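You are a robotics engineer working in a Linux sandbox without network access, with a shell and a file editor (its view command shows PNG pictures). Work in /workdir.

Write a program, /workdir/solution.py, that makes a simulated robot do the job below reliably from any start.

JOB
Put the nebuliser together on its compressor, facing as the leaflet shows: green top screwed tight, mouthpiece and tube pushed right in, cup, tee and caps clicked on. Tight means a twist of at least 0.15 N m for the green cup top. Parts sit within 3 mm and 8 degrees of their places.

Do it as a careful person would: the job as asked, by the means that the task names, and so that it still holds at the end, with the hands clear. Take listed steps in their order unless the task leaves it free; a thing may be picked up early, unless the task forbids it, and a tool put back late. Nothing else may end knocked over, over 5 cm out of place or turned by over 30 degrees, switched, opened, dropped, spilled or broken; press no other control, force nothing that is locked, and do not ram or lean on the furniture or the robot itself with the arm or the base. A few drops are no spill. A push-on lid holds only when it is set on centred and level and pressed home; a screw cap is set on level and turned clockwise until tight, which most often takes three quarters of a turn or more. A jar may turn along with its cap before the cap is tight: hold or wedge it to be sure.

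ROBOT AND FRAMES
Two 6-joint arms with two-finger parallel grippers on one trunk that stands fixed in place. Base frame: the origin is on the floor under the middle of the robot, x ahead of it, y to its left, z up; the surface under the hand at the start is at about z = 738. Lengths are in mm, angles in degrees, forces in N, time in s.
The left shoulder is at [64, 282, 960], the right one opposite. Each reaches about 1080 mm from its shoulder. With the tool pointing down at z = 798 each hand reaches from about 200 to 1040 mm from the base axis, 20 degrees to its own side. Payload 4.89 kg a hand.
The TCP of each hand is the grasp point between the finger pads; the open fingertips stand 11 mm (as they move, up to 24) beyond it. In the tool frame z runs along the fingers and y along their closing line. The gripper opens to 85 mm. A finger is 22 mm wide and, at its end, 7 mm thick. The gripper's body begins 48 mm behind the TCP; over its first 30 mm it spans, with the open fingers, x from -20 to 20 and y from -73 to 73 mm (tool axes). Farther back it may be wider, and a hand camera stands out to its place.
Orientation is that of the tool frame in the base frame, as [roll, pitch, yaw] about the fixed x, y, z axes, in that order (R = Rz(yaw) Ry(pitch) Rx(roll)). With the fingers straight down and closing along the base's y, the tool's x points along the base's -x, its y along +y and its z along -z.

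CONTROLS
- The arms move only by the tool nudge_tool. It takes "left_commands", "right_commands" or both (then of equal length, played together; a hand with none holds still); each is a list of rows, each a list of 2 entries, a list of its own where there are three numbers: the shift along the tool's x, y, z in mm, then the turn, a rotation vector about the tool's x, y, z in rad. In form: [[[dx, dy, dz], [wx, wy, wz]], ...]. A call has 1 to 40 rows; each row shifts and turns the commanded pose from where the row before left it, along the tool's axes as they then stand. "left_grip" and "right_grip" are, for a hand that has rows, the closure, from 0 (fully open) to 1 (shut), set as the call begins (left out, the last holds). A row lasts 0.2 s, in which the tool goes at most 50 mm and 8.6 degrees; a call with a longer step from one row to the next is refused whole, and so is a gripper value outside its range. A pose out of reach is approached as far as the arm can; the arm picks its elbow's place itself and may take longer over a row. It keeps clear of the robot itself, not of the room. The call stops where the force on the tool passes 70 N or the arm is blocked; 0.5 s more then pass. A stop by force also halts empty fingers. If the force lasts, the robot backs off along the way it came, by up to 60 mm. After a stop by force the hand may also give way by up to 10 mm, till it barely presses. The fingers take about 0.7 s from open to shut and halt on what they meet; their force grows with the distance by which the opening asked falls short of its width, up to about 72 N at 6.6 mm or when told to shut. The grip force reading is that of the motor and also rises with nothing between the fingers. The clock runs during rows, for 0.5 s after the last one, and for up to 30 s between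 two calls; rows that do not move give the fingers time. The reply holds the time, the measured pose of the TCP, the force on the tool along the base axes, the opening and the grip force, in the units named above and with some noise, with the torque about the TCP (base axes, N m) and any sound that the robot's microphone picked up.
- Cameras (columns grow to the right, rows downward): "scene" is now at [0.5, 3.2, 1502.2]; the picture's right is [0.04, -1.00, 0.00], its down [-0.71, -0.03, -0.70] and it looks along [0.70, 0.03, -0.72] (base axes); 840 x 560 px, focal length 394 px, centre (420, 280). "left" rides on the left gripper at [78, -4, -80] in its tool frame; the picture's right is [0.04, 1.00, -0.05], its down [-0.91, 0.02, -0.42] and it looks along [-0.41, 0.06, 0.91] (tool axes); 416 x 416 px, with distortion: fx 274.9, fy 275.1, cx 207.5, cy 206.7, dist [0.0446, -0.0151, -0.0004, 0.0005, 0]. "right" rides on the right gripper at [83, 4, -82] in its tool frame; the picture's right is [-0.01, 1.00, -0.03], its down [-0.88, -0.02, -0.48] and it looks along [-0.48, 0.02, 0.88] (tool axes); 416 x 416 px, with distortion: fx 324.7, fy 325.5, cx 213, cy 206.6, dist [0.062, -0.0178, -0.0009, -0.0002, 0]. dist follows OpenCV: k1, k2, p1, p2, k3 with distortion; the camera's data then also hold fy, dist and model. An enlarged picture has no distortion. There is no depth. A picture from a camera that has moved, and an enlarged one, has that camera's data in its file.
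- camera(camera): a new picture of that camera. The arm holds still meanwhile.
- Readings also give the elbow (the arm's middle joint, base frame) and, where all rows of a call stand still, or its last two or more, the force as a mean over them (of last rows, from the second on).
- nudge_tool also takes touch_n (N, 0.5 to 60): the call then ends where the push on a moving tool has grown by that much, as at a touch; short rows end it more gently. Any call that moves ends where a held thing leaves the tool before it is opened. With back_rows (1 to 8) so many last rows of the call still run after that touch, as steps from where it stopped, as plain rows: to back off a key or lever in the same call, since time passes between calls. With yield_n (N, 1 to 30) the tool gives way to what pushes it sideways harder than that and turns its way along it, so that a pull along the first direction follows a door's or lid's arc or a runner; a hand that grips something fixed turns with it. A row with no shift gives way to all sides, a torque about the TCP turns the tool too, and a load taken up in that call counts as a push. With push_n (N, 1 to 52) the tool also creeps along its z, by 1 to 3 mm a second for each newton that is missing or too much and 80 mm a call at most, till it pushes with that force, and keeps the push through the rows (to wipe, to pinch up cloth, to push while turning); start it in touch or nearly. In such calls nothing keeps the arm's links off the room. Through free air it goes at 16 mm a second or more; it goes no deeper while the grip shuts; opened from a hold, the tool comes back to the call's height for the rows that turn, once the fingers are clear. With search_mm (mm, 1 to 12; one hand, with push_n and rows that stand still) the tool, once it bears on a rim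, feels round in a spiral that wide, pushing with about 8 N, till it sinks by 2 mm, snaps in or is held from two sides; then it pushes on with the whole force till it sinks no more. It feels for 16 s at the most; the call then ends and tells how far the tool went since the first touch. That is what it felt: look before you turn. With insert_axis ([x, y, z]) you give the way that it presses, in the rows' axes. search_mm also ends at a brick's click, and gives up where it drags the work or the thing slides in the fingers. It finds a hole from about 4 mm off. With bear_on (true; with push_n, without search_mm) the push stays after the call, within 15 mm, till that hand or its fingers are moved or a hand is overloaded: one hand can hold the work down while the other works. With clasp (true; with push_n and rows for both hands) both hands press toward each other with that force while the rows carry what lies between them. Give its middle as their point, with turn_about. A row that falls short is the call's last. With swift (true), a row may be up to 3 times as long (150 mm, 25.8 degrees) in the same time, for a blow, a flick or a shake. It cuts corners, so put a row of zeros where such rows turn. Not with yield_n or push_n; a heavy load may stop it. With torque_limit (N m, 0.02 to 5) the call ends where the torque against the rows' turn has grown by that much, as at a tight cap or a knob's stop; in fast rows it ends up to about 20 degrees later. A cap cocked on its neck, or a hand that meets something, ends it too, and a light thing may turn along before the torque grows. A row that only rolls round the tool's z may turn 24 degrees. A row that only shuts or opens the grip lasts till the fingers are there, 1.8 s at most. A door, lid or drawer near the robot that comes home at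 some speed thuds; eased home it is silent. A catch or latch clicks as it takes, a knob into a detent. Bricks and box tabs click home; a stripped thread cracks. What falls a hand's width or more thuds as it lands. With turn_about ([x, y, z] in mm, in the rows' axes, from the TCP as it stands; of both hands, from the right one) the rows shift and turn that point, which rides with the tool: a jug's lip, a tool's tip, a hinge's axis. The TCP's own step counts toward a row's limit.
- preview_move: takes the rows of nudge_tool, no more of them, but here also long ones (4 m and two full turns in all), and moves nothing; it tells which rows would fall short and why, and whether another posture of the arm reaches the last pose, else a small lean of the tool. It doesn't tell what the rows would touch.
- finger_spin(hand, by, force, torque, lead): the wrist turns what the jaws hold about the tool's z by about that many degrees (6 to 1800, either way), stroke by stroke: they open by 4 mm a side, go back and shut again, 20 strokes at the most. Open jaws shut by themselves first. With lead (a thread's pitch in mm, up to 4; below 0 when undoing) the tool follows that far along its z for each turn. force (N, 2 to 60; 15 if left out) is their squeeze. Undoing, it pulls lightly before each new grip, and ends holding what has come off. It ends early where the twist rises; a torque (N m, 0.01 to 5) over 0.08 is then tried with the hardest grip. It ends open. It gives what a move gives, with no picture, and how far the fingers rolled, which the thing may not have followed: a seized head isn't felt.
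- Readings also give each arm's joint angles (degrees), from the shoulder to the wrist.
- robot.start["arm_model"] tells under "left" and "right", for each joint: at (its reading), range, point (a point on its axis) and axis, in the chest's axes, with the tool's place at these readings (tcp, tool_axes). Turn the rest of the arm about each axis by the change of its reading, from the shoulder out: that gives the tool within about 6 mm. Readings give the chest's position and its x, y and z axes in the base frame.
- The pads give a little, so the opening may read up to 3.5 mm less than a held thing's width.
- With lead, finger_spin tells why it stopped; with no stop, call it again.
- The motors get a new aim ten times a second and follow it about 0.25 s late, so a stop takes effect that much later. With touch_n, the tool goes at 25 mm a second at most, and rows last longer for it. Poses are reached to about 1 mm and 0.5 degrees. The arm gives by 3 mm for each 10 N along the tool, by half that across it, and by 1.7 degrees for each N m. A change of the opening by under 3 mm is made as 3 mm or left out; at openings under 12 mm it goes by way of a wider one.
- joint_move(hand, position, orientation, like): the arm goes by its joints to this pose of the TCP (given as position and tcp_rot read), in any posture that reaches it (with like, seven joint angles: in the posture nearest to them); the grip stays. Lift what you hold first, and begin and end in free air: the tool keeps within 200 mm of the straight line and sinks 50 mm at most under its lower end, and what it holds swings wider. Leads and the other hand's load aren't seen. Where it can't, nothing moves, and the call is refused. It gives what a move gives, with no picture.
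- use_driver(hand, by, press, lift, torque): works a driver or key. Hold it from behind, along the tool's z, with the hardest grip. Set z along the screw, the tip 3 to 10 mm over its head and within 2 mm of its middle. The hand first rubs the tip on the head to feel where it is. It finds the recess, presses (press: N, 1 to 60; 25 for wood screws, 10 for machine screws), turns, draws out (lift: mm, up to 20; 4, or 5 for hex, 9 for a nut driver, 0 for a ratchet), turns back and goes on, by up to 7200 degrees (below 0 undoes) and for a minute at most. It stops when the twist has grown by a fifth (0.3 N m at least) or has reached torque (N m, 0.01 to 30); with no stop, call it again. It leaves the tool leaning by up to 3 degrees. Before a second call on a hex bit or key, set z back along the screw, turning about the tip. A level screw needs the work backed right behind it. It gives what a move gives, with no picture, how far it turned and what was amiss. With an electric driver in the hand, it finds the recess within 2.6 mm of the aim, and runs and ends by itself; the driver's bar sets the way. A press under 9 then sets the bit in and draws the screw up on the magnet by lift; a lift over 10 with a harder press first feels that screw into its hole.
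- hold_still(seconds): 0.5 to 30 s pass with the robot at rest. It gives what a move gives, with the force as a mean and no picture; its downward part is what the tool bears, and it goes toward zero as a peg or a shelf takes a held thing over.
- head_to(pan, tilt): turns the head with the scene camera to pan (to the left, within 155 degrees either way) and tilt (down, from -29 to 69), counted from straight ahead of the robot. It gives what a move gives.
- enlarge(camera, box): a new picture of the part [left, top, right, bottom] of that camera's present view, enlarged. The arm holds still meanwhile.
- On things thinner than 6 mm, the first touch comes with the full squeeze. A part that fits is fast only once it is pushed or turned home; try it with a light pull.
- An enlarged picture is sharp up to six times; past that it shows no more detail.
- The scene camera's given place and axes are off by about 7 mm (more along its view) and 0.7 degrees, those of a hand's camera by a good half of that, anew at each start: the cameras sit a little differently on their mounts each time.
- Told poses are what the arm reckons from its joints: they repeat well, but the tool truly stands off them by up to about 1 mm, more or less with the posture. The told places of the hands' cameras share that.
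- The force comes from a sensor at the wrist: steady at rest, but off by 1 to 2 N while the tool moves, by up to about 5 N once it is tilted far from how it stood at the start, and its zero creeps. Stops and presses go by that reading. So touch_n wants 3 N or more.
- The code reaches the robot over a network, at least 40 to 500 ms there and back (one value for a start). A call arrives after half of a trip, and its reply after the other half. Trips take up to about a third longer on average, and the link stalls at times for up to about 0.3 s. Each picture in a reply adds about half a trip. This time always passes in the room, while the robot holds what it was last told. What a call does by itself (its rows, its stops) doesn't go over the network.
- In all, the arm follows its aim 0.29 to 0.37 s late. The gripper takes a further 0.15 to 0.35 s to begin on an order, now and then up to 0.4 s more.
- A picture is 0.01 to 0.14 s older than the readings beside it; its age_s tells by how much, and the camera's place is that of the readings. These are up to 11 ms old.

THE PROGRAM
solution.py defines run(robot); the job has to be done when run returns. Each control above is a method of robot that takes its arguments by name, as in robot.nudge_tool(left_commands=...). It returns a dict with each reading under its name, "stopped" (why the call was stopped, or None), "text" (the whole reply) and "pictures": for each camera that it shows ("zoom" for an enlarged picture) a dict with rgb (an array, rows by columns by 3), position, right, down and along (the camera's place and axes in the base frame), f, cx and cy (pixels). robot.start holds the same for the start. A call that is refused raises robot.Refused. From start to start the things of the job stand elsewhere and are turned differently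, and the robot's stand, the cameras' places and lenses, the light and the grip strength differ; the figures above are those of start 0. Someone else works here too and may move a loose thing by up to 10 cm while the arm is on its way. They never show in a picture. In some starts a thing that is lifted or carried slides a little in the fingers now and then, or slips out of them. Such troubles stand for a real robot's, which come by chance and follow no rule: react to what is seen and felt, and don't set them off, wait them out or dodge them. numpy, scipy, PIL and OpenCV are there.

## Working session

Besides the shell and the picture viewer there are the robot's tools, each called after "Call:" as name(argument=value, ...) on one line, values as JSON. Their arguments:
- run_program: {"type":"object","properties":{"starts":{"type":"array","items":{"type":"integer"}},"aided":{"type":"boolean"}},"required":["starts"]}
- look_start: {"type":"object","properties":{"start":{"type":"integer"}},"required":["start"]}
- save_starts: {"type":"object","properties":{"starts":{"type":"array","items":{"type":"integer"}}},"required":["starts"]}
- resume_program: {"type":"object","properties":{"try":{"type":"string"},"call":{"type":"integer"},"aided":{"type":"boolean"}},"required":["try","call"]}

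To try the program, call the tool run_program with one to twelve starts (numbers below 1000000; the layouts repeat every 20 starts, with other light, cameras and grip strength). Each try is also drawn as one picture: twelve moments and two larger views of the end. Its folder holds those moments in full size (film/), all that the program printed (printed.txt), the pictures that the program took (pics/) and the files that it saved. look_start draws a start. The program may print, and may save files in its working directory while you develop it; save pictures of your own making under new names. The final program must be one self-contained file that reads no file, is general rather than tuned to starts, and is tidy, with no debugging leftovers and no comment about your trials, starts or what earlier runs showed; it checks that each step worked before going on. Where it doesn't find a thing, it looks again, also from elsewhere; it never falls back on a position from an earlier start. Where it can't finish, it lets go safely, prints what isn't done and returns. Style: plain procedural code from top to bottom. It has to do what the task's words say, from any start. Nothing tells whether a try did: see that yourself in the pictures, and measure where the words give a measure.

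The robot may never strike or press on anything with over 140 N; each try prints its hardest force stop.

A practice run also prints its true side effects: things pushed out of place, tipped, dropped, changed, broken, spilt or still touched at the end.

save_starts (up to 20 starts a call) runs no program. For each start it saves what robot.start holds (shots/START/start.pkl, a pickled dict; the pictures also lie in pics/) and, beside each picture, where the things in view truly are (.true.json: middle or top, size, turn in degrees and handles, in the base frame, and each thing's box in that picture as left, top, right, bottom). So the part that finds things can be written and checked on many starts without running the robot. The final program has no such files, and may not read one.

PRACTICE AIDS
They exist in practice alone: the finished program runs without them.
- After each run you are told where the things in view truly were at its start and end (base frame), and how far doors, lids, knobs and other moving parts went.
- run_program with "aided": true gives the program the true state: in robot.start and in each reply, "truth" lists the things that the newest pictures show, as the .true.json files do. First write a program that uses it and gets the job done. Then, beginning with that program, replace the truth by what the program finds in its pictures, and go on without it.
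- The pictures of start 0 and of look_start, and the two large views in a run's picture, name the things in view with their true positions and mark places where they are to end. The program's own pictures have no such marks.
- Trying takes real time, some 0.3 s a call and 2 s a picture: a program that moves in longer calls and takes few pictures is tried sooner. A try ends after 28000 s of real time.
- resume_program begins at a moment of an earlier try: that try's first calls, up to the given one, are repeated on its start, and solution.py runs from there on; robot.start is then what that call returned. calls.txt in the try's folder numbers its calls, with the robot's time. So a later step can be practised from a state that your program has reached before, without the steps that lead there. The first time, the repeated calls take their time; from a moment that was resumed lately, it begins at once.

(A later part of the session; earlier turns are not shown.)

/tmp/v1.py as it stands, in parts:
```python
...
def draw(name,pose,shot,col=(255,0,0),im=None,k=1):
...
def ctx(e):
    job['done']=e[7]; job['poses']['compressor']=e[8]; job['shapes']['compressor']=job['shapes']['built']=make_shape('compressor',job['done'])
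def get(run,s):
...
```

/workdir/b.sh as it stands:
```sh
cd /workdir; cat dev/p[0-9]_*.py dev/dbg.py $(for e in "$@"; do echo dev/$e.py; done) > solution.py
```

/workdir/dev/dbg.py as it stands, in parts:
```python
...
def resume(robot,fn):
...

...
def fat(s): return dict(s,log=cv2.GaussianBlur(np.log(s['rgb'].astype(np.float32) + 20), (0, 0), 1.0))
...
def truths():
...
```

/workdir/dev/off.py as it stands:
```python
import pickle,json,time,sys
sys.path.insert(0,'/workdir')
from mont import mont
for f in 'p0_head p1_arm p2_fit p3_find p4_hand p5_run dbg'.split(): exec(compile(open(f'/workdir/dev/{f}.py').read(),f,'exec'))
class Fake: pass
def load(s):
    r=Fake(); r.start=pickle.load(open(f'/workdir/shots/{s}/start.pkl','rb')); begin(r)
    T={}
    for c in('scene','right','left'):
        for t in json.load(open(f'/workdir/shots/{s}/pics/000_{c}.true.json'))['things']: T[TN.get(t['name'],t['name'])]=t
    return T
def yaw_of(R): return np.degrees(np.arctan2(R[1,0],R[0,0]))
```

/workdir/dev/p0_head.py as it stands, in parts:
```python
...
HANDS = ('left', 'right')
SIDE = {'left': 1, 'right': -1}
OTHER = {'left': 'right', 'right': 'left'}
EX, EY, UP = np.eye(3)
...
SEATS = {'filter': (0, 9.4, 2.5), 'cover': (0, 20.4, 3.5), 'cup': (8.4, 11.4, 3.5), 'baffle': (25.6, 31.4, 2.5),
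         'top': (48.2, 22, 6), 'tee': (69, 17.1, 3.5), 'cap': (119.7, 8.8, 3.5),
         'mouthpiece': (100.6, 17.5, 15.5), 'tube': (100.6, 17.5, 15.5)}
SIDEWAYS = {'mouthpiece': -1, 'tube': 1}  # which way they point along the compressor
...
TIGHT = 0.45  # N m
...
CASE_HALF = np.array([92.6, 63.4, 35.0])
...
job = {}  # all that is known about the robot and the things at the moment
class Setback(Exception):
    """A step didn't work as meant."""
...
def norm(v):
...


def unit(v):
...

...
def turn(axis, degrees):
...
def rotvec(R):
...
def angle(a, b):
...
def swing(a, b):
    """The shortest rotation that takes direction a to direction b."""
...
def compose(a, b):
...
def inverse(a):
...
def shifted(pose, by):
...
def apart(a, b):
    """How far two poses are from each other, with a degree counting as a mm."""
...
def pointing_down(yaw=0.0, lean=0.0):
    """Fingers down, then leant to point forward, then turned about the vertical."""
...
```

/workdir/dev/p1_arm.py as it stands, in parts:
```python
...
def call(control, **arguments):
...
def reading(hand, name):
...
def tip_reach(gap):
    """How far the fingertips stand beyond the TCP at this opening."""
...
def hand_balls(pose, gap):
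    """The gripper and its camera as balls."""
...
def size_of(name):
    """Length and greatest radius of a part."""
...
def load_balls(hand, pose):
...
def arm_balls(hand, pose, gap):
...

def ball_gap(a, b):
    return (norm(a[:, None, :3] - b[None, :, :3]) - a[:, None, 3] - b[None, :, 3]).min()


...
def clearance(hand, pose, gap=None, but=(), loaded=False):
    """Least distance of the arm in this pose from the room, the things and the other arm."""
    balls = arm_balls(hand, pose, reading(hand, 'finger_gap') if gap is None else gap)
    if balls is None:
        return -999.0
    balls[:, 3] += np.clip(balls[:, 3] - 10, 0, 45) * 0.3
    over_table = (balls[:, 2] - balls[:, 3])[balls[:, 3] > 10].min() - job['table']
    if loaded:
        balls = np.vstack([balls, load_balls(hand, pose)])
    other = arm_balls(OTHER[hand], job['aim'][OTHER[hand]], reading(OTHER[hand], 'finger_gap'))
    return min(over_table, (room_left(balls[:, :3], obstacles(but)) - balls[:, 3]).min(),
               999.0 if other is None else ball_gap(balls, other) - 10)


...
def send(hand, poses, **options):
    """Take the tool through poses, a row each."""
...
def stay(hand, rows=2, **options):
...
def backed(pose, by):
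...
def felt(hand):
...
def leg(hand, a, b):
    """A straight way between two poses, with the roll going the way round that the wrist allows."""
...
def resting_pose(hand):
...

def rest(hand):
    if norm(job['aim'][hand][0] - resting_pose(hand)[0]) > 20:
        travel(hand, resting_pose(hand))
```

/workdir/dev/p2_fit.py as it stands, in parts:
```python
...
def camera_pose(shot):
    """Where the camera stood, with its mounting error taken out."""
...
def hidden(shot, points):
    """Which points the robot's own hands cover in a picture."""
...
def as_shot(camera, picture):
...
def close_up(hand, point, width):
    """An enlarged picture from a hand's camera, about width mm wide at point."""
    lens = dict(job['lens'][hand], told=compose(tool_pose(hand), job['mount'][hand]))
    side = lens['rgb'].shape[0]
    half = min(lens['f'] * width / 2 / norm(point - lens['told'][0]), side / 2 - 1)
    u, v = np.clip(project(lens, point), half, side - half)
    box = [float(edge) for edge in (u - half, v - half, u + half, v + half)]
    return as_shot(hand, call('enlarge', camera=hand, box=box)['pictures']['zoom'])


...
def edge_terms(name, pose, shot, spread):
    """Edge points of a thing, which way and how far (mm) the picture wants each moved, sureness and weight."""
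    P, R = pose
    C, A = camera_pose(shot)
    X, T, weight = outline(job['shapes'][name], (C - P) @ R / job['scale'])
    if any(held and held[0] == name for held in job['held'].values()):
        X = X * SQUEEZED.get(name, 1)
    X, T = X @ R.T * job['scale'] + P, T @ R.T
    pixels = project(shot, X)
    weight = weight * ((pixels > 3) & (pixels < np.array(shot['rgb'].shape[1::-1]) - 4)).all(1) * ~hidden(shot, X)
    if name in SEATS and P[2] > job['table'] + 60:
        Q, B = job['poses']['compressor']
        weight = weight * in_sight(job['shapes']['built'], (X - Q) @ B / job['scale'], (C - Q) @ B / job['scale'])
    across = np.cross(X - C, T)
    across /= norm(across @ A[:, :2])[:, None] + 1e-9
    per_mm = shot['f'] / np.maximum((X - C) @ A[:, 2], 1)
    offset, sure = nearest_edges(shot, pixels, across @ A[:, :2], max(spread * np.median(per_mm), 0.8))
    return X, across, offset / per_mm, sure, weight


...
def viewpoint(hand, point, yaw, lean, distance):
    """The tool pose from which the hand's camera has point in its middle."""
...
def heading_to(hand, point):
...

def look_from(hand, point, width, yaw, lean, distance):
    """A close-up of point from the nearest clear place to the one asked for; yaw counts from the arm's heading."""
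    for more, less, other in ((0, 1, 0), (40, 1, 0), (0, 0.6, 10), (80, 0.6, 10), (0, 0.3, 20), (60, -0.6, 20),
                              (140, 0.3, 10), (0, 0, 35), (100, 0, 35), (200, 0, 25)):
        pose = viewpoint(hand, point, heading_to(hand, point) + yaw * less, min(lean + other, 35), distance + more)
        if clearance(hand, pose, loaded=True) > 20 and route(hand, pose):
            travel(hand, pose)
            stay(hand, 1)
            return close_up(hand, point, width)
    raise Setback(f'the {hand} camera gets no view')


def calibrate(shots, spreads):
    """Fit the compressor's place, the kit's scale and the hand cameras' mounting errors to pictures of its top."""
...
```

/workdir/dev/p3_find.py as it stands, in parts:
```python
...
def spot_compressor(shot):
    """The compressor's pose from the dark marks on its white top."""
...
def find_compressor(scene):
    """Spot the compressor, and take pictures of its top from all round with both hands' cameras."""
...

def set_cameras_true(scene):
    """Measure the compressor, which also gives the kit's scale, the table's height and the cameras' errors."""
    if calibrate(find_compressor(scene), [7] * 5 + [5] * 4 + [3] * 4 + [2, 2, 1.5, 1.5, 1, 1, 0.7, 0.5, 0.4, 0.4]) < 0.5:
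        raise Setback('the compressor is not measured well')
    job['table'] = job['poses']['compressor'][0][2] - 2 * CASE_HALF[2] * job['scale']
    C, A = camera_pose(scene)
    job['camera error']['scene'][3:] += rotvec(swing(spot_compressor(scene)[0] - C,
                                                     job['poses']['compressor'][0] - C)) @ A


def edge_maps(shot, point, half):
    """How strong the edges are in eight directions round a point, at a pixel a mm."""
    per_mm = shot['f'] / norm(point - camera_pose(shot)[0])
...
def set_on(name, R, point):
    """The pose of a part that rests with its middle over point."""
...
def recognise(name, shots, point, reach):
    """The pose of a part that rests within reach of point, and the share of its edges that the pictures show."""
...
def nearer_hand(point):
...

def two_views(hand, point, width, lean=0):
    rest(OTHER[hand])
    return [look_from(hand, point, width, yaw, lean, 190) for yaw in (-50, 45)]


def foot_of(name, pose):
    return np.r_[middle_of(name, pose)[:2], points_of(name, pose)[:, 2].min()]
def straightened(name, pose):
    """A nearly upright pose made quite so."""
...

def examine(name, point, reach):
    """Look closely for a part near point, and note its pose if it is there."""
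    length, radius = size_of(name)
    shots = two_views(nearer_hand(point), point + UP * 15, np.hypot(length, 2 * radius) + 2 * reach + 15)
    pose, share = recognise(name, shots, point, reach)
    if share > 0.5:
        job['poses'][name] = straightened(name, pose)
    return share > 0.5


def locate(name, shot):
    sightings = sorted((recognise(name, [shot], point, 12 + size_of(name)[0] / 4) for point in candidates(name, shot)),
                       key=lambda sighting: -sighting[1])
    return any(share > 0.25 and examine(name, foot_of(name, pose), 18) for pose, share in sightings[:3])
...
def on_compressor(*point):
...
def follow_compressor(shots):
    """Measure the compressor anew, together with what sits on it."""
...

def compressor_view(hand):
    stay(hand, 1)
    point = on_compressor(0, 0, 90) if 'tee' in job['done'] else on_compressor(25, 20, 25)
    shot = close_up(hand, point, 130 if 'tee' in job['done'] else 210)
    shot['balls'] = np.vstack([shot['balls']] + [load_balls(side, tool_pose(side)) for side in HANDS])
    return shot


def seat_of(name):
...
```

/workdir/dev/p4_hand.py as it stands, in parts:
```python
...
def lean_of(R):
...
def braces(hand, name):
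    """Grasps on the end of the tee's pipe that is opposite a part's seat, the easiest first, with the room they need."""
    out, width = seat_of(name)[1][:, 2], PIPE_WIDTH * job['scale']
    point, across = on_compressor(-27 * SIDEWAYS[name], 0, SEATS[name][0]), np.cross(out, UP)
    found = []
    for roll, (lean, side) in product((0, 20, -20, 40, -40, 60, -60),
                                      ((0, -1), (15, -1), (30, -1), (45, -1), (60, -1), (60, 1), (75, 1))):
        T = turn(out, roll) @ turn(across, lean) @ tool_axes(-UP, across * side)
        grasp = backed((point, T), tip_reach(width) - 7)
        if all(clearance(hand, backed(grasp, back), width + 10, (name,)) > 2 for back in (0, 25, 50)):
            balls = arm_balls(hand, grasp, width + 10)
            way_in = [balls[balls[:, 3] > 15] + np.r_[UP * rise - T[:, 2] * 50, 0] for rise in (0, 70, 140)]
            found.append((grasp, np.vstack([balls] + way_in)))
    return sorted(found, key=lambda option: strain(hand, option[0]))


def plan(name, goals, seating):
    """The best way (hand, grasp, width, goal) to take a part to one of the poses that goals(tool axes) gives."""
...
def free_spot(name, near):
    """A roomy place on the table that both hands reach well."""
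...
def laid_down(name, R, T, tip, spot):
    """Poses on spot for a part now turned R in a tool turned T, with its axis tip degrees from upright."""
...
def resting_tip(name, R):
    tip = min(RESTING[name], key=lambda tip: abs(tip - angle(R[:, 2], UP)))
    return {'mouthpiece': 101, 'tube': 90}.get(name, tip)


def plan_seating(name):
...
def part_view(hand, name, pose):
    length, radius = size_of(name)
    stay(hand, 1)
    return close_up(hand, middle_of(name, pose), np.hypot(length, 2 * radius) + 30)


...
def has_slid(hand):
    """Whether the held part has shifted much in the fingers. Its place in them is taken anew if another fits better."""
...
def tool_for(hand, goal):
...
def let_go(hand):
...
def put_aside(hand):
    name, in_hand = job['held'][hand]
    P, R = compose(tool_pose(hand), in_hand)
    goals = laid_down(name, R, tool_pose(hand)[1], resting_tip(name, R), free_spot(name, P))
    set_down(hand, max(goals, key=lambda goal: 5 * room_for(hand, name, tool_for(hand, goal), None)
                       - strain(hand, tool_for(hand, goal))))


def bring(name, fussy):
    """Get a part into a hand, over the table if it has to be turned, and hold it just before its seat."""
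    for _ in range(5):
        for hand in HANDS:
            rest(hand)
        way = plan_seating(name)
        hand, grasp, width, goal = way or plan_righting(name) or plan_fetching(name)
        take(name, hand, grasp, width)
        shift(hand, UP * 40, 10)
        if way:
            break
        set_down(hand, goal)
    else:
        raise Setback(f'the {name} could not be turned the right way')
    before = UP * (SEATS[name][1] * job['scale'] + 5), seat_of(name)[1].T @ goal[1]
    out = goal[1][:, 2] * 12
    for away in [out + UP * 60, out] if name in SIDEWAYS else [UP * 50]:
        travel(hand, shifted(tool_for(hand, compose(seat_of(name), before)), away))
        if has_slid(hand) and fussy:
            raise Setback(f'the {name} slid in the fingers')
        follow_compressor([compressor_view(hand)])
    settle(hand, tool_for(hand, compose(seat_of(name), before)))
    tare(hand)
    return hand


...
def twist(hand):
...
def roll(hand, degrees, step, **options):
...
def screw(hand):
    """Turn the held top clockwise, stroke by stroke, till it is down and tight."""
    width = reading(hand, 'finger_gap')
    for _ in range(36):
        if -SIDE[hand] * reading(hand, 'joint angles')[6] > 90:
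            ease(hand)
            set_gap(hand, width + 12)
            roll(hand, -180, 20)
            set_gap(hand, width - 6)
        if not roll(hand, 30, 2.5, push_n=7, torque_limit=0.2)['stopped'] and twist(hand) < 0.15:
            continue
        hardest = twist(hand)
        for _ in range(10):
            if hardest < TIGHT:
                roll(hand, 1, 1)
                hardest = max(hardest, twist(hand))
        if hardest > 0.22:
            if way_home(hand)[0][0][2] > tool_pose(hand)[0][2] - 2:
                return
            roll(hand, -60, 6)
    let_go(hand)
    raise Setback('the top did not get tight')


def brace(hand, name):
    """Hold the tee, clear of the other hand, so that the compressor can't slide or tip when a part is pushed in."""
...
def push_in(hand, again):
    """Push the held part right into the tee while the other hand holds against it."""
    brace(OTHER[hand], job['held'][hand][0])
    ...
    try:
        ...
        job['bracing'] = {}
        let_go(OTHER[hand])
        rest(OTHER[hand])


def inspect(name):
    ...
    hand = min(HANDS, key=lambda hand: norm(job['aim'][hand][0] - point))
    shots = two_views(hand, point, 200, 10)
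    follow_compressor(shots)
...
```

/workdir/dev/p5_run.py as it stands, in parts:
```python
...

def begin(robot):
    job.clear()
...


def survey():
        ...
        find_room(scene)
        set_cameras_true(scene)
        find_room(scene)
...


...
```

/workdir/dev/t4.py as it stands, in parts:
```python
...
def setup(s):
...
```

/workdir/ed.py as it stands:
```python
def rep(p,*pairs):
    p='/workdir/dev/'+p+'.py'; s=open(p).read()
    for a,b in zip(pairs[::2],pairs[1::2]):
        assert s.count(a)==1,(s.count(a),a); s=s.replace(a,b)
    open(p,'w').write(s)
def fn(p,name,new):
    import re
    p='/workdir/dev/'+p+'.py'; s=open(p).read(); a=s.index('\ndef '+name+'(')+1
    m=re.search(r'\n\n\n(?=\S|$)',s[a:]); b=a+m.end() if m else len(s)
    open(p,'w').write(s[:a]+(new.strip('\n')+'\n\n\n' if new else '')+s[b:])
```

```bash
cd /workdir && cat > lg.sh <<'E'
# lg.sh run start from-part [to-part]
f=runs/$1_start$2/log.txt
sed -n "/${3:+DONE }${3:-.}/,/DONE ${4:-zzz}/p" $f | grep -v -E '   rec|has_slid|      push|fit take|   roll' | cut -c1-170 | awk '/follow_comp/{n++; if($NF>b){b=$NF;l=$0}; if(n==3){print l;n=0;b=0};next}{print}'
E
sh lg.sh 020 118 mouthpiece; grep '   roll' runs/020_start101/log.txt | tail -14
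cat > /tmp/v2.py <<'E'
exec(open('/workdir/dev/v1.py').read())
ims=[]
for run,s in ((20,111),(20,118)):
    S=get(run,s); seen=set(); k=0
    for e in S:
        if e[0]=='fit' and e[1]=='follow_compressor' and 'cap' in e[7] and len(e[5])==1 and e[6] not in seen and (s==111 or 'mouthpiece' in e[7] and e[6]>1800):
            seen.add(e[6]); ctx(e); im=draw('compressor',e[4][0],fat(e[5][0])); cv2.putText(im,'%d %.0f %.2f'%(s,e[6],e[4][1]),(5,20),0,.6,(255,255,0),1); ims.append(im)
ims=ims[:8]; ims+=[ims[0]*0]*(-len(ims)%4)
cv2.imwrite('/tmp/o.png',np.vstack([np.hstack(ims[i:i+4]) for i in range(0,len(ims),4)])[...,::-1])
E
python /tmp/v2.py
```

```text
DONE mouthpiece 862 1357.5 
  plan 863 tube seat right lean 0>1 tip [ 0.1 -7.5 56.4] room 8.0
  grip tube 0.1 28.2
   fit follow_compressor compressor d [-0.4  0.   0. ] [-0.   0.   0.2] 0.70 
   fit follow_compressor compressor d [ 0.5 -0.1 -0. ] [ 0.  -0.  -0.4] 0.73 
tube: no hand can hold the tee
  adv 902 2.5 short -0.4 F 5.0 aside 1.0
  plan 919 tube seat left lean 0>1 tip [ 0.1 -7.5 56.4] room 8.0
  grip tube 0.5 28.3
   fit follow_compressor compressor d [-0.5 -0.5 -0. ] [-0.  -0.   0.9] 0.72 
   fit follow_compressor compressor d [ 1.1  0.7 -0. ] [ 0.  -0.  -0.9] 0.70 
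  grip tee -0.2 21.5
  brace right [ 0.26 -0.84 -0.48] [-0.7  0.6  1.4]
  adv 978 7 short -0.2 F 10.4 aside 3.4
  adv 987 28 short -2.6 F 32.2 aside 4.3
tube: no clear way for the right hand
  adv 1015 2.5 short -0.1 F 6.0 aside 1.2
  plan 1034 tube seat right lean 0>1 tip [ 0.1 -7.5 56.4] room 8.0
  grip tube 0.5 29.7
   fit follow_compressor compressor d [-3.1  1.2 -0. ] [ 0.  -0.   2.2] 0.69 
   fit follow_compressor compressor d [ 3.8  0.3 -0. ] [-0.   0.  -3.3] 0.64 
tube: no hand can hold the tee
  adv 1074 2.5 short 0.1 F 12.1 aside 4.9
  plan 1091 tube seat left lean 0>0 tip [ 0.  -7.5 56.3] room 8.0
  grip tube 0.1 29.3
   fit follow_compressor compressor d [-1.5  1.   0. ] [-0.   0.   2.3] 0.68 
   fit follow_compressor compressor d [ 1.7 -0.8 -0. ] [ 0.  -0.   0.5] 0.57 
  grip tee -0.2 24.2
  brace right [ 0.26 -0.84 -0.48] [-0.7 -2.3 -0.7]
  adv 1146 7 short -0.3 F 11.8 aside 4.2
  adv 1154 28 short -1.6 F 29.0 aside 4.3
tube: no clear way for the right hand
  adv 1176 2.5 short 0.0 F 3.2 aside 1.2
  plan 1194 tube seat left lean 0>1 tip [ 0.2 -7.5 56.4] room 8.0
  grip tube 0.1 29.7
   fit follow_compressor compressor d [ 5.8  3.5 -0. ] [-0.  -0.   0.1] 0.52 
   fit follow_compressor compressor d [-3.8 -3.4 -0. ] [-0.  -0.   4.3] 0.55 
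tube: no hand can hold the tee
  adv 1236 2.5 short -0.5 F 4.3 aside 1.1
  plan 1254 tube seat right lean 6>5 tip [ 0.1 -7.5 73.6] room 8.0
  grip tube 0.1 28.6
   fit follow_compressor compressor d [0.7 5.3 0. ] [ 0.  -0.   2.3] 0.52 
   fit follow_compressor compressor d [16.2  1.6  0. ] [ 0.   0.  -5.9] 0.29 
tube: the compressor is not where it was
  adv 1291 2.5 short -0.1 F 7.4 aside 2.3
   fit follow_compressor compressor d [ 2.4  3.  -0. ] [-0.   0.   1.5] 0.69 
  plan 1336 tube seat left lean 6>6 tip [ 0.1 -7.5 76.6] room 8.0
  grip tube 0.1 29.7
   fit follow_compressor compressor d [0.5 1.  0. ] [-0.   0.   0.1] 0.51 
   fit follow_compressor compressor d [-0.5  0.1  0. ] [-0.   0.   0.2] 0.74 
  grip tee 0.5 25.1
  brace right [ 0.26 -0.84 -0.48] [0.6 1.4 2.3]
  adv 1386 7 short 7.6 F 7.3 aside 2.9
  adv 1400 28 short -1.2 F 31.1 aside 3.7
   fit follow_compressor compressor d [-0.4  0.6  0. ] [ 0.  -0.1  0.7] 0.64 
   fit inspect tube d [ 0.4 -0.5 -0.5] [-1.  -0.7  0.6] 0.67 [0.6 0.5 0.3] ax [-0.4 -0.4] yaw -1.2
   fit inspect tube d [-0.1 -0.6 -0.5] [-1.  -0.7  0.6] 0.67 [0.6 0.5 0.3] ax [-0.4 -0.4] yaw -1.1
   fit inspect tube d [-0.3 -0.8 -2. ] [-0.7 -0.8  0.7] 0.67 [0.6 0.6 0.3] ax [-0.5 -0.5] yaw -0.9
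DONE tube 1426 2163.7 
The nebuliser is put together.
    roll 30 T 0.01 z 2.0 [-0.2  0.8  7.4]
    roll 30 T 0.01 z 1.7 [-1.1  3.6  7.2]
    roll 30 T 0.09 z 1.5 [-1.5  3.8  6.7]
    roll 30 T -0.10 z 1.3 [ 2.4 -0.7  0.5]
    roll 1 T 0.15 z 1.3 [0.4 0.  0.4]
    roll 1 T 0.35 z 1.3 [-0.2 -0.3  0.3]
    roll 1 T 0.41 z 1.3 [ 0.9 -0.1  0.5]
    roll 1 T 0.41 z 1.3 [0.9 0.1 0.5]
    roll 1 T 0.42 z 1.3 [0.6 0.  0.3]
    roll 1 T 0.41 z 1.3 [ 0.2 -0.3  0.4]
    roll 1 T 0.33 z 1.3 [-0.1 -0.6  0.4]
    roll 1 T 0.42 z 1.3 [ 0.3 -0.2  0.5]
    roll 1 T 0.41 z 1.3 [ 0.3 -0.2  0.7]
    roll 1 T 0.41 z 1.3 [ 0.2 -0.4  0.3]
```

View /tmp/o.png

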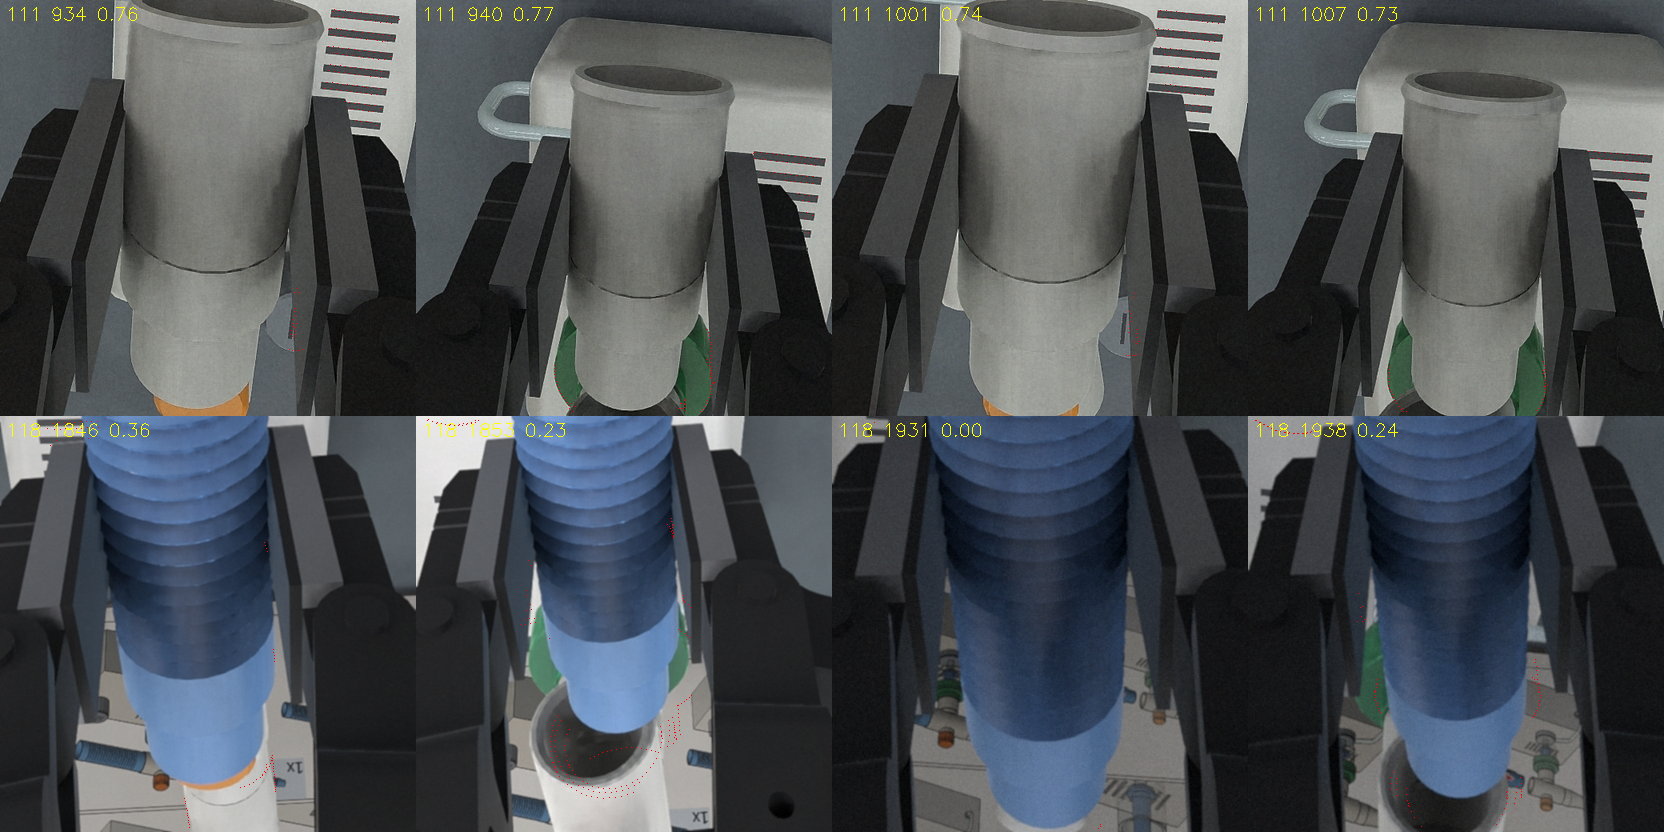

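```bash
cd /workdir && python - <<'E'
from ed import *
fn('p1_arm','route','''
def ways_out(hand, pose):
    """Poses by which the hand may leave a pose or come to it: above it, behind it, or toward the arm's own side."""
    rises = np.unique(np.maximum(job['table'] + np.arange(60, 350, 70) - pose[0][2], 0))
    return ([shifted(pose, UP * rise) for rise in rises]
            + [backed(pose, 150), shifted(pose, EY * SIDE[hand] * 150 + UP * 50)])


def route(hand, goal):
    """The shortest clear way to a pose: straight, or by detours at its ends, or round by the arm's resting place."""
    here = job['aim'][hand]
    ends = [(pose[0], min(clearance(hand, pose, loaded=True) - 3, 10)) for pose in (here, goal)]
    ways = [[here, goal]] + [[here, out, *via, back, goal] for via in ([], [resting_pose(hand)])
                             for out in ways_out(hand, here) for back in ways_out(hand, goal)]
    for way in sorted(ways, key=lambda way: norm(np.diff([P for P, _ in way], axis=0)).sum() + len(way)):
        legs = [leg(hand, a, b) for a, b in zip(way, way[1:])]
        if None in legs:
            continue
        poses = [pose for part in legs for pose in part]
        if all(clearance(hand, pose, loaded=True) > min(min(c + 0.1 * norm((pose[0] - P)[:2]) for P, c in ends), 25)
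               for pose in poses):
            return poses
    return None
''')
fn('p1_arm','rest','''
def rest(hand):
    """Draw an arm back, after the other one if that is in its way."""
    away = [side for side in (OTHER[hand], hand) if apart(job['aim'][side], resting_pose(side)) > 20]
    if hand in away:
        for side in [hand] if job['held'][OTHER[hand]] or route(hand, resting_pose(hand)) else away:
            travel(side, resting_pose(side))
''')
fn('p2_fit','look_from','''
def look_from(hand, point, width, yaw, lean, distance, unlike=()):
    """A close-up of point from the clear place nearest to the one asked for, and away from those of other pictures.

    yaw counts from the arm's heading.
    """
    changes = product(range(-125, 126, 25), (0, 10, 20, 35, -15), (0, 60, 130, 200))
    for more_yaw, more_lean, farther in sorted(changes, key=lambda change: np.abs(change) @ [2, 4, 1]):
        pose = viewpoint(hand, point, heading_to(hand, point) + yaw + more_yaw, min(lean + more_lean, 40),
                         distance + farther)
        eye = compose(pose, job['mount'][hand])[0]
        if (all(angle(eye - point, shot['told'][0] - point) > 20 for shot in unlike)
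                and not behind(eye, whole_arm(OTHER[hand]), point)
                and clearance(hand, pose, loaded=True) > 20 and route(hand, pose)):
            travel(hand, pose)
            return close_up(hand, point, width)
    raise Setback(f'the {hand} camera gets no view')
''')
fn('p2_fit','hidden','''
def behind(eye, balls, points):
    """Which points the balls hide from eye."""
    to_balls = balls[:, :3] - eye
    depth = unit(points - eye) @ to_balls.T
    return ((depth > 0) & (depth < norm(points - eye)[..., None] + balls[:, 3])
            & (norm(to_balls) ** 2 - depth ** 2 < (balls[:, 3] + 0.3) ** 2) & (norm(to_balls) > 60)).any(-1)
''')
rep('p2_fit',"""    weight = weight * ((pixels > 3) & (pixels < np.array(shot['rgb'].shape[1::-1]) - 4)).all(1) * ~hidden(shot, X)
""","""    weight = weight * ((pixels > 3) & (pixels < np.array(shot['rgb'].shape[1::-1]) - 4)).all(1)
    weight = weight * ~behind(C, shot['balls'], X)
""",
"""    lens = dict(job['lens'][hand], told""","""    stay(hand, 1)
    lens = dict(job['lens'][hand], told""",
"""    return as_shot(hand, call('enlarge', camera=hand, box=box)['pictures']['zoom'])
""","""    shot = as_shot(hand, call('enlarge', camera=hand, box=box)['pictures']['zoom'])
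    return dict(shot, balls=np.vstack([shot['balls'], whole_arm(OTHER[hand])]))
""")
rep('p1_arm',"""def ball_gap(a, b):""","""def whole_arm(hand):
    \"\"\"An arm as it stands, with what it holds.\"\"\"
    pose, gap = job['aim'][hand], reading(hand, 'finger_gap')
    balls = arm_balls(hand, pose, gap)
    return np.vstack([hand_balls(pose, gap) if balls is None else balls, load_balls(hand, pose)])


def ball_gap(a, b):""",
"""    other = arm_balls(OTHER[hand], job['aim'][OTHER[hand]], reading(OTHER[hand], 'finger_gap'))
""","",
"999.0 if other is None else ball_gap(balls, other) - 10)","ball_gap(balls, whole_arm(OTHER[hand])) - 10)")
fn('p3_find','compressor_view','''
def compressor_view(hand):
    """A picture of the compressor past the part that this hand holds."""
    shot = close_up(hand, on_compressor(25, 20, 25) if 'tee' not in job['done'] else on_compressor(10, 8, 70), 210)
    return dict(shot, balls=np.vstack([shot['balls'], load_balls(hand, tool_pose(hand))]))
''')
fn('p3_find','started','''
def on_seat(name, pose):
    P, R = compose(inverse(seat_of(name)), pose)
    return norm(P[:2]) < 4 and -12 < P[2] < SEATS[name][1] - 2 and angle(R[:, 2], UP) < 9


def started(name):
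    """Whether a part sits on its seat, at least part of the way."""
    return name in job['done'] or name in job['poses'] and on_seat(name, job['poses'][name])
''')
fn('p3_find','examine','''
def examine(name, point, reach):
    """Look closely for a part near point, and note its pose if it is there."""
    length, radius = size_of(name)
    for hand in (nearer_hand(point), OTHER[nearer_hand(point)]):
        with suppress(Setback):
            shots = two_views(hand, point + UP * 15, np.hypot(length, 2 * radius) + 2 * reach + 15)
            pose, share = recognise(name, shots, point, reach)
            if share > 0.5:
                job['poses'][name] = straightened(name, pose)
            return share > 0.5
    return False
''')
fn('p3_find','two_views','''
def two_views(hand, point, width, lean=0):
    rest(OTHER[hand])
    first = look_from(hand, point, width, -50, lean, 190)
    return [first, look_from(hand, point, width, 45, lean, 190, [first])]
''')
fn('p3_find','set_cameras_true','''
def set_cameras_true(scene):
    """Measure the compressor, which also gives the kit's scale, the table's height and the cameras' errors."""
    job['scale'], job['camera error'] = 1.0, {camera: np.zeros(6) for camera in job['lens']}
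    spreads = [7] * 5 + [5] * 4 + [3] * 4 + [2, 2, 1.5, 1.5, 1, 1, 0.7, 0.5, 0.4, 0.4]
    if calibrate(find_compressor(scene), spreads) < 0.5:
        raise Setback('the compressor is not measured well')
    job['table'] = job['poses']['compressor'][0][2] - 2 * CASE_HALF[2] * job['scale']
    C, A = camera_pose(scene)
    job['camera error']['scene'][3:] += rotvec(swing(spot_compressor(scene)[0] - C,
                                                     job['poses']['compressor'][0] - C)) @ A
''')
rep('p4_hand',"""    length, radius = size_of(name)
    stay(hand, 1)
""","""    length, radius = size_of(name)
""",
"""    out = goal[1][:, 2] * 12
    for away in [out + UP * 60, out] if name in SIDEWAYS else [UP * 50]:
        travel(hand, shifted(tool_for(hand, compose(seat_of(name), before)), away))
        if has_slid(hand) and fussy:
            raise Setback(f'the {name} slid in the fingers')
        follow_compressor([compressor_view(hand)])
""","""    hold_before(hand, before, goal[1][:, 2] * 12 + UP * 60 if name in SIDEWAYS else UP * 50, fussy)
    if name in SIDEWAYS:
        follow_compressor([look_from(OTHER[hand], on_compressor(0, 0, 60), 220, 0, 10, 220)])
        hold_before(hand, before, goal[1][:, 2] * 12, fussy)
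    else:
        follow_compressor([compressor_view(hand)])
""",
"""def bring(name, fussy):""","""def hold_before(hand, before, away, fussy):
    \"\"\"Carry the held part near to its seat, and see that it is still held as it was.\"\"\"
    name = job['held'][hand][0]
    travel(hand, shifted(tool_for(hand, compose(seat_of(name), before)), away))
    if has_slid(hand) and fussy:
        raise Setback(f'the {name} slid in the fingers')


def bring(name, fussy):""",
"""        let_go(OTHER[hand])
        rest(OTHER[hand])
""","""        let_go(OTHER[hand])
""",
"""        hardest = twist(hand)
        for _ in range(10):
            if hardest < TIGHT:
                roll(hand, 1, 1)
                hardest = max(hardest, twist(hand))
        if hardest > 0.22:
""","""        twists = [twist(hand)]
        while len(twists) < 11 and twists[-1] < TIGHT and not 0.25 < twists[-1] < max(twists[:-1], default=0) + 0.01:
            roll(hand, 1, 1)
            twists.append(twist(hand))
        if max(twists) > 0.22:
""",
"""    P, R = compose(tool_pose(hand), in_hand)
    goals = laid_down(""","""    P, R = compose(tool_pose(hand), in_hand)
    if on_seat(name, (P, R)):
        return let_go(hand)
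    with suppress(Setback):
        rest(OTHER[hand])
    goals = laid_down(""",
"""            balls = arm_balls(hand, grasp, width + 10)
            way_in = [balls[balls[:, 3] > 15] + np.r_[UP * rise - T[:, 2] * 50, 0] for rise in (0, 70, 140)]
""","""            balls = arm_balls(hand, grasp, width + 10)
            way_in = [balls[balls[:, 3] > 15] + np.r_[(UP + 3 * SIDE[hand] * EY) * rise - T[:, 2] * 50, 0]
                      for rise in (0, 25, 50)]
""")
E
cat > /tmp/t10.py <<'E'
src=open('/tmp/t4.py').read().split("if __name__")[0]; exec(src)
exec(open('/tmp/t8.py').read().split("if __name__")[0].split('\n',1)[1])
def travel(hand,goal):
    if not route(hand,goal): raise Setback('no way '+hand+sys._getframe(1).f_code.co_name)
    job['aim'][hand]=goal
close_up=lambda *a:None
def set_gap(h,g): job['readings'][h+'_finger_gap']=g
tool_pose=lambda h:job['aim'][h]
def close_on(h,n,g,w): job['aim'][h]=g
def trial(n):
    job['aim']={h:resting_pose(h) for h in HANDS}; job['held']=dict.fromkeys(HANDS)
    sys.stdout=open('/dev/null','w'); w=plan_seating(n); sys.stdout=sys.__stdout__
    if not w: return '-'
    h,g,wd,goal=w; k=OTHER[h]; job['held'][h]=n,compose(inverse(g),job['poses'].pop(n)); job['aim'][h]=shifted(g,UP*40); set_gap(h,wd); set_gap(k,40)
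    t=tool_for(h,goal); o=goal[1][:,2]
    try:
        travel(h,shifted(t,o*34+UP*60)); look_from(k,on_compressor(0,0,60),220,0,10,220); eye=compose(job['aim'][k],job['mount'][k])[0]-on_compressor(0,0,60)
        travel(h,shifted(t,o*34)); job['aim'][h]=shifted(t,o*22)
        sys.stdout=open('/dev/null','w'); job['tare']={x:(0,0) for x in HANDS}
        try: brace(k,n)
        finally: sys.stdout=sys.__stdout__
        job['aim'][h]=t; gap=ball_gap(arm_balls(h,t,40),arm_balls(k,job['aim'][k],38))
        job['held'][h]=None; job['poses'][n]=goal
        for x in HANDS: job['aim'][x]=backed(job['aim'][x],50)
        gap2=ball_gap(whole_arm(h),whole_arm(k))
        a=dict(job['aim']); rest(h); rest(k); job['aim']=a; rest(k); rest(h)
        return '%s%d/%d(%d,%d)'%(h[0],gap,gap2,norm(eye),angle(eye,UP))
    except Setback as e: return '['+str(e)+']'
if __name__=='__main__':
  for s in [int(a) for a in sys.argv[1:]]:
    setup(s)
    for n in list(SEATS)[:7]: job['poses'][n]=seat_of(n); job['done'].append(n)
    for n in SIDEWAYS:
        o=[]; t=time.time()
        for yaw in range(0,360,60):
            job['poses'][n]=set_on(n,turn(UP,yaw+10)@turn(EX,101 if n!='tube' else 90),free_spot(n,np.zeros(3)))
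            o.append(trial(n))
        print(s,round(yaw_of(job['poses']['compressor'][1])),n[0],*o,'%.0fs'%(time.time()-t),flush=True)
        job['poses'][n]=seat_of(n); job['done'].append(n)
E
(python /tmp/t10.py 0 1 2 3 4 5 6 7 8 9 > /tmp/a.txt 2>&1 &  python /tmp/t10.py 10 11 12 13 14 15 16 17 18 19 > /tmp/b.txt 2>&1; wait); cat /tmp/a.txt /tmp/b.txt
```

```text
-108.95416005670565 [24.32  3.87  0.01]
Traceback (most recent call last):
  File "/tmp/t10.py", line 31, in <module>
    setup(s)
    ~~~~~^^^
  File "<string>", line 4, in setup
  File "<string>", line 7, in load
  File "p5_run", line 14, in begin
    h,g,wd,goal=w; k=OTHER[h]; job['held'][h]=n,compose(inverse(g),job['poses'].pop(n)); job['aim'][h]=shifted(g,UP*40); set_gap(h,wd); set_gap(k,40)
                        ^^^^^^^^^^^^^^^
  File "/tmp/t10.py", line 8, in <lambda>
    tool_pose=lambda h:job['aim'][h]
                       ~~~^^^^^^^
KeyError: 'aim'
-108.95416005670565 [24.32  3.87  0.01]
Traceback (most recent call last):
  File "/tmp/t10.py", line 31, in <module>
    setup(s)
    ~~~~~^^^
  File "<string>", line 4, in setup
  File "<string>", line 7, in load
  File "p5_run", line 14, in begin
    h,g,wd,goal=w; k=OTHER[h]; job['held'][h]=n,compose(inverse(g),job['poses'].pop(n)); job['aim'][h]=shifted(g,UP*40); set_gap(h,wd); set_gap(k,40)
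                        ^^^^^^^^^^^^^^^
  File "/tmp/t10.py", line 8, in <lambda>
    tool_pose=lambda h:job['aim'][h]
                       ~~~^^^^^^^
KeyError: 'aim'
```

```bash
cd /workdir && sed -i "s/^tool_pose=lambda h:job\['aim'\]\[h\]/_tp=tool_pose; tool_pose=lambda h:job['aim'][h] if 'aim' in job else _tp(h)/" /tmp/t10.py; (python /tmp/t10.py 0 1 2 3 4 5 6 7 8 9 > /tmp/a.txt 2>&1 &  python /tmp/t10.py 10 11 12 13 14 15 16 17 18 19 > /tmp/b.txt 2>&1; wait); cat /tmp/a.txt /tmp/b.txt
```

```text
-108.95416005670565 [24.32  3.87  0.01]
0 -109 m l43/94(220,58) l43/94(220,58) l51/88(220,48) l51/88(220,48) l51/88(220,48) l51/88(220,48) 3s
0 -109 t r57/94(219,54) r44/73(219,44) r44/93(219,54) r57/94(219,54) r43/73(219,44) r57/94(219,54) 3s
1 -98 m l48/99(220,58) l48/99(220,58) l53/91(220,58) l53/91(220,58) l53/91(220,58) l53/91(220,58) 3s
1 -98 t r44/74(219,45) r44/73(219,45) r50/99(219,55) r43/72(219,45) r43/73(219,45) r44/74(219,45) 3s
2 143 m l51/102(220,57) l51/102(220,57) l51/102(220,57) r44/93(280,36) r57/95(220,56) l51/102(220,57) 4s
2 143 t l50/80(220,47) l43/83(220,47) l51/81(220,47) l51/81(220,47) l51/81(220,47) l51/80(220,47) 3s
3 107 m r56/94(220,49) r56/94(220,49) r43/92(280,39) r56/94(220,49) r56/94(220,49) r56/94(220,49) 3s
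3 107 t l57/105(220,54) l57/105(220,54) l50/80(220,44) l51/80(220,44) l50/80(220,44) l50/79(220,44) 3s
4 -169 m l45/96(220,51) l45/96(220,51) l45/96(220,51) l53/91(220,51) l53/91(220,51) l45/96(220,51) 3s
4 -169 t l49/86(220,51) r61/95(219,59) l50/86(220,51) l50/86(220,51) l50/86(220,51) l50/86(220,51) 4s
5 -95 m l53/90(220,58) l42/92(220,58) l53/90(220,58) l53/90(220,58) l53/90(220,58) l53/90(220,58) 3s
5 -95 t r43/73(220,36) r43/73(220,36) r49/98(280,36) r42/72(220,36) r43/72(220,36) r43/73(220,36) 3s
6 84 m r52/89(220,55) r52/89(220,55) r42/92(220,55) r52/89(220,55) r52/89(220,55) r52/89(220,55) 2s
6 84 t l52/102(280,44) l52/101(280,44) l55/84(220,44) l55/84(220,44) l55/84(220,44) l54/84(220,44) 4s
7 -75 m l56/94(220,49) l43/92(280,39) l56/94(220,49) l56/94(220,49) l56/94(220,49) l56/94(220,49) 2s
7 -75 t r51/80(220,44) r57/105(280,34) r57/105(280,34) r57/105(280,34) r50/79(220,44) r50/80(220,44) 4s
8 -106 m l44/95(219,53) l44/95(219,53) l53/90(219,53) l53/90(219,53) l53/90(219,53) l53/90(219,53) 3s
8 -106 t r43/73(219,47) r43/73(219,47) r49/98(219,57) r42/72(219,47) r43/72(219,47) r43/73(219,47) 4s
9 -23 m l45/80(220,58) l45/80(220,58) l45/80(220,58) l45/80(220,58) l45/80(220,58) l45/80(220,58) 2s
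9 -23 t l50/99(220,58) l50/99(220,58) r44/93(279,36) r50/99(279,36) r44/73(219,46) r57/94(219,46) 3s
-108.95416005670565 [24.32  3.87  0.01]
10 -4 m l54/92(279,64) r55/87(219,53) l54/92(279,64) l54/92(279,64) l54/92(279,64) l54/92(279,64) 3s
10 -4 t l58/106(219,54) l58/106(219,54) r58/106(279,43) r58/106(279,43) r58/106(279,43) l58/106(219,54) 4s
11 -7 m r49/87(220,54) r49/87(220,54) r49/87(220,54) r49/87(220,54) r49/87(220,54) r49/87(220,54) 3s
11 -7 t r48/97(220,54) r48/97(220,54) r48/97(220,54) r48/97(220,54) r42/72(220,44) r61/98(220,44) 3s
12 -90 m l58/96(219,49) l45/94(279,39) l58/96(219,49) l58/96(219,49) l58/96(219,49) l58/96(219,49) 3s
12 -90 t r50/79(220,48) r49/79(220,48) r56/104(280,38) r49/78(220,48) r49/78(220,48) r49/79(220,48) 3s
13 -106 m l45/96(219,56) l45/96(219,56) l53/91(219,56) l53/91(219,56) l53/91(219,56) l53/91(219,56) 3s
13 -106 t r44/74(219,55) r44/73(219,55) r50/99(219,55) r43/72(219,55) r43/73(219,55) r44/74(219,55) 3s
14 -80 m l57/95(220,53) l57/95(220,53) l57/95(220,53) l57/95(220,53) l57/95(220,53) l57/95(220,53) 3s
14 -80 t r49/78(219,40) r48/78(219,40) r55/103(219,50) r48/77(219,40) r48/77(219,40) r49/78(219,40) 3s
15 -173 m l43/94(280,39) r43/94(219,50) r43/94(219,50) r43/94(219,50) r43/94(219,50) r51/88(219,50) 3s
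15 -173 t r65/100(219,40) r71/106(219,40) l56/89(220,59) r65/100(219,50) r71/106(219,40) r71/106(219,40) 3s
16 -8 m r52/83(219,57) r52/83(219,57) l50/88(219,52) l50/88(219,52) r52/83(219,57) r52/83(219,57) 2s
16 -8 t l53/103(279,32) r49/98(219,57) r49/98(279,37) r49/98(279,37) r49/98(219,57) r42/72(219,47) 3s
17 124 m r55/93(220,56) r46/97(220,56) r46/97(220,56) r46/97(220,56) r55/93(220,56) r55/93(220,56) 3s
17 124 t l45/74(219,40) l45/75(219,40) l46/76(219,40) l46/76(219,40) l46/75(219,40) l45/74(219,40) 3s
18 177 m r58/94(219,55) r58/94(219,55) r37/80(219,55) r58/94(219,55) r58/94(219,55) r58/94(219,55) 5s
18 177 t r53/89(219,45) r53/89(219,45) l53/89(219,59) r52/89(219,45) r52/89(219,45) r53/89(219,45) 3s
19 -98 m l46/97(219,53) l46/97(219,53) l55/93(219,53) l55/93(219,53) l55/93(219,53) l55/93(219,53) 4s
19 -98 t r46/76(220,48) r46/75(220,48) r52/101(280,38) r45/74(220,48) r45/75(220,48) r46/76(220,48) 3s
```

```bash
cd /workdir && grep DONE runs/020_start105/log.txt; cat > dev/e20.py <<'E'
def run(robot):
    begin(robot)
    resume(robot,'/workdir/runs/020_start105/job_cap.pkl')
    def tr():
        call('camera',camera='scene'); print(truths())
    for h in HANDS: rest(h)
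    tr()
    for name in ('cover','tee'):
        job['failed']=[]
        if name=='cover':
            h,g,w,_=plan(name,lambda T:[job['poses'][name]],True)
        else:
            h='left'; w=62.2*job['scale']; g=backed((on_compressor(0,0,100),job['poses']['compressor'][1]@turn(UP,90)@pointing_down()),tip_reach(w)-5)
        print(h,lean_of(g[1]))
        set_gap(h,w+10); travel(h,backed(g,50)); close_on(h,name,g,w)
        c=seat_of(name)[0]
        for d in [2]*4+([-2]*8+[2]*4 if name=='tee' else []):
            P,R=job['aim'][h]; send(h,[(c+turn(UP,d)@(P-c),turn(UP,d)@R)]*3); print(d,twist(h),felt(h))
        let_go(h); rest(h); tr()
    sys.__stdout__.write(open('log.txt').read())
E
sed -i 's/^    begin(robot)$//' dev/e20.py; sh b.sh e20
```

```text
DONE filter 150 247.2 
DONE cover 217 328.6 
DONE cup 313 448.7 
DONE baffle 373 519.8 
DONE top 459 673.2 
DONE tee 594 851.8 
DONE cap 661 937.3 
DONE mouthpiece 785 1110.1 
DONE tube 878 1232.3 
```

Call:
resume_program(try="020_start105", call=661, aided=true)

```text
start 105: the program ran to its end; ended at 1017 s after 51 calls; force stops 0; side effects: none; picture: runs/021_start105/film.png
truly, at the start (base frame, mm): nebuliser compressor middle [686.0, -1.0, 791.0], turned -95.0 degrees; felt filter middle [753.0, 374.0, 757.0], turned 3.0 degrees; blue jet baffle middle [736.0, 329.0, 769.0], turned -168.0 degrees; mouthpiece middle [741.0, -277.0, 764.0], turned -178.0 degrees; ribbed tube middle [883.0, -206.0, 760.0], turned 47.0 degrees; filter cover middle [542.0, 103.0, 759.0], turned -111.0 degrees; nebuliser cup middle [653.0, 327.0, 766.0], turned -117.0 degrees; green cup top middle [557.0, -57.0, 765.0], turned -169.0 degrees; white tee piece middle [686.0, 178.0, 761.0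], turned -28.0 degrees; orange valve cap middle [527.0, -180.0, 753.0], turned 64.0 degrees; drying rack middle [742.0, -264.0, 755.0], turned -95.0 degrees
truly, at the end (base frame, mm): nebuliser compressor middle [685.0, -1.0, 791.0], turned -101.0 degrees; felt filter middle [707.0, -65.0, 825.0], turned -52.0 degrees; blue jet baffle middle [685.0, 24.0, 862.0], turned 167.0 degrees; mouthpiece middle [741.0, -277.0, 764.0], turned -178.0 degrees; ribbed tube middle [883.0, -206.0, 760.0], turned 47.0 degrees; filter cover middle [707.0, -65.0, 827.0], turned -100.0 degrees; nebuliser cup middle [685.0, 23.0, 848.0], turned -42.0 degrees; green cup top middle [685.0, 23.0, 881.0], turned 23.0 degrees; white tee piece middle [685.0, 23.0, 912.0], turned -95.0 degrees; orange valve cap middle [685.0, 23.0, 938.0], turned 74.0 degrees
comp [686.0, -1.0, 791.0] -95.0 cover:353.0 cup:59.0 top:119.0 tee:0.0
  plan 3 cover seat right lean 0>0 tip [-0.   0.   4.7] room 5.5
right 0.07080065411330436
  grip cover -0.4 26.0
2 -0.06 [-0.2  3.1  0.1]
2 -0.04 [-0.3  3.2  0.6]
2 -0.04 [0.1 3.2 0.4]
2 -0.04 [0.1 3.1 0.3]
comp [686.0, -1.0, 791.0] -95.0 cover:0.0 cup:59.0 top:119.0 tee:0.0
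left 0.07742104830168933
  grip tee -0.1 27.0
2 -0.18 [-2.8 -0.3 -0.1]
2 -0.19 [-2.7 -0.5  0.5]
2 -0.16999999999999998 [-3.4 -0.6  0.7]
2 -0.16 [-0.7 -0.2 -0.3]
-2 0.2 [-2.9 -0.3  0. ]
-2 0.19 [-1.  -0.8 -0.3]
-2 0.2 [-0.3 -0.6 -0.3]
-2 0.2 [-0.1 -0.5 -0.4]
-2 0.82 [-0.5 -0.7 -0.2]
-2 0.87 [ 0.  -0.5 -0.2]
-2 0.86 [ 0.9  0.2 -0.4]
-2 0.86 [ 0.5 -0.7 -0.6]
2 0.06999999999999999 [-0.4 -0.3 -0.2]
2 -0.21 [-0.4 -0.6  0. ]
2 -0.19 [-0.1 -0.3  0. ]
2 -0.19 [-0.3 -0.1  0. ]
comp [685.0, -1.0, 791.0] -101.0 cover:1.0 cup:59.0 top:124.0 tee:6.0
```

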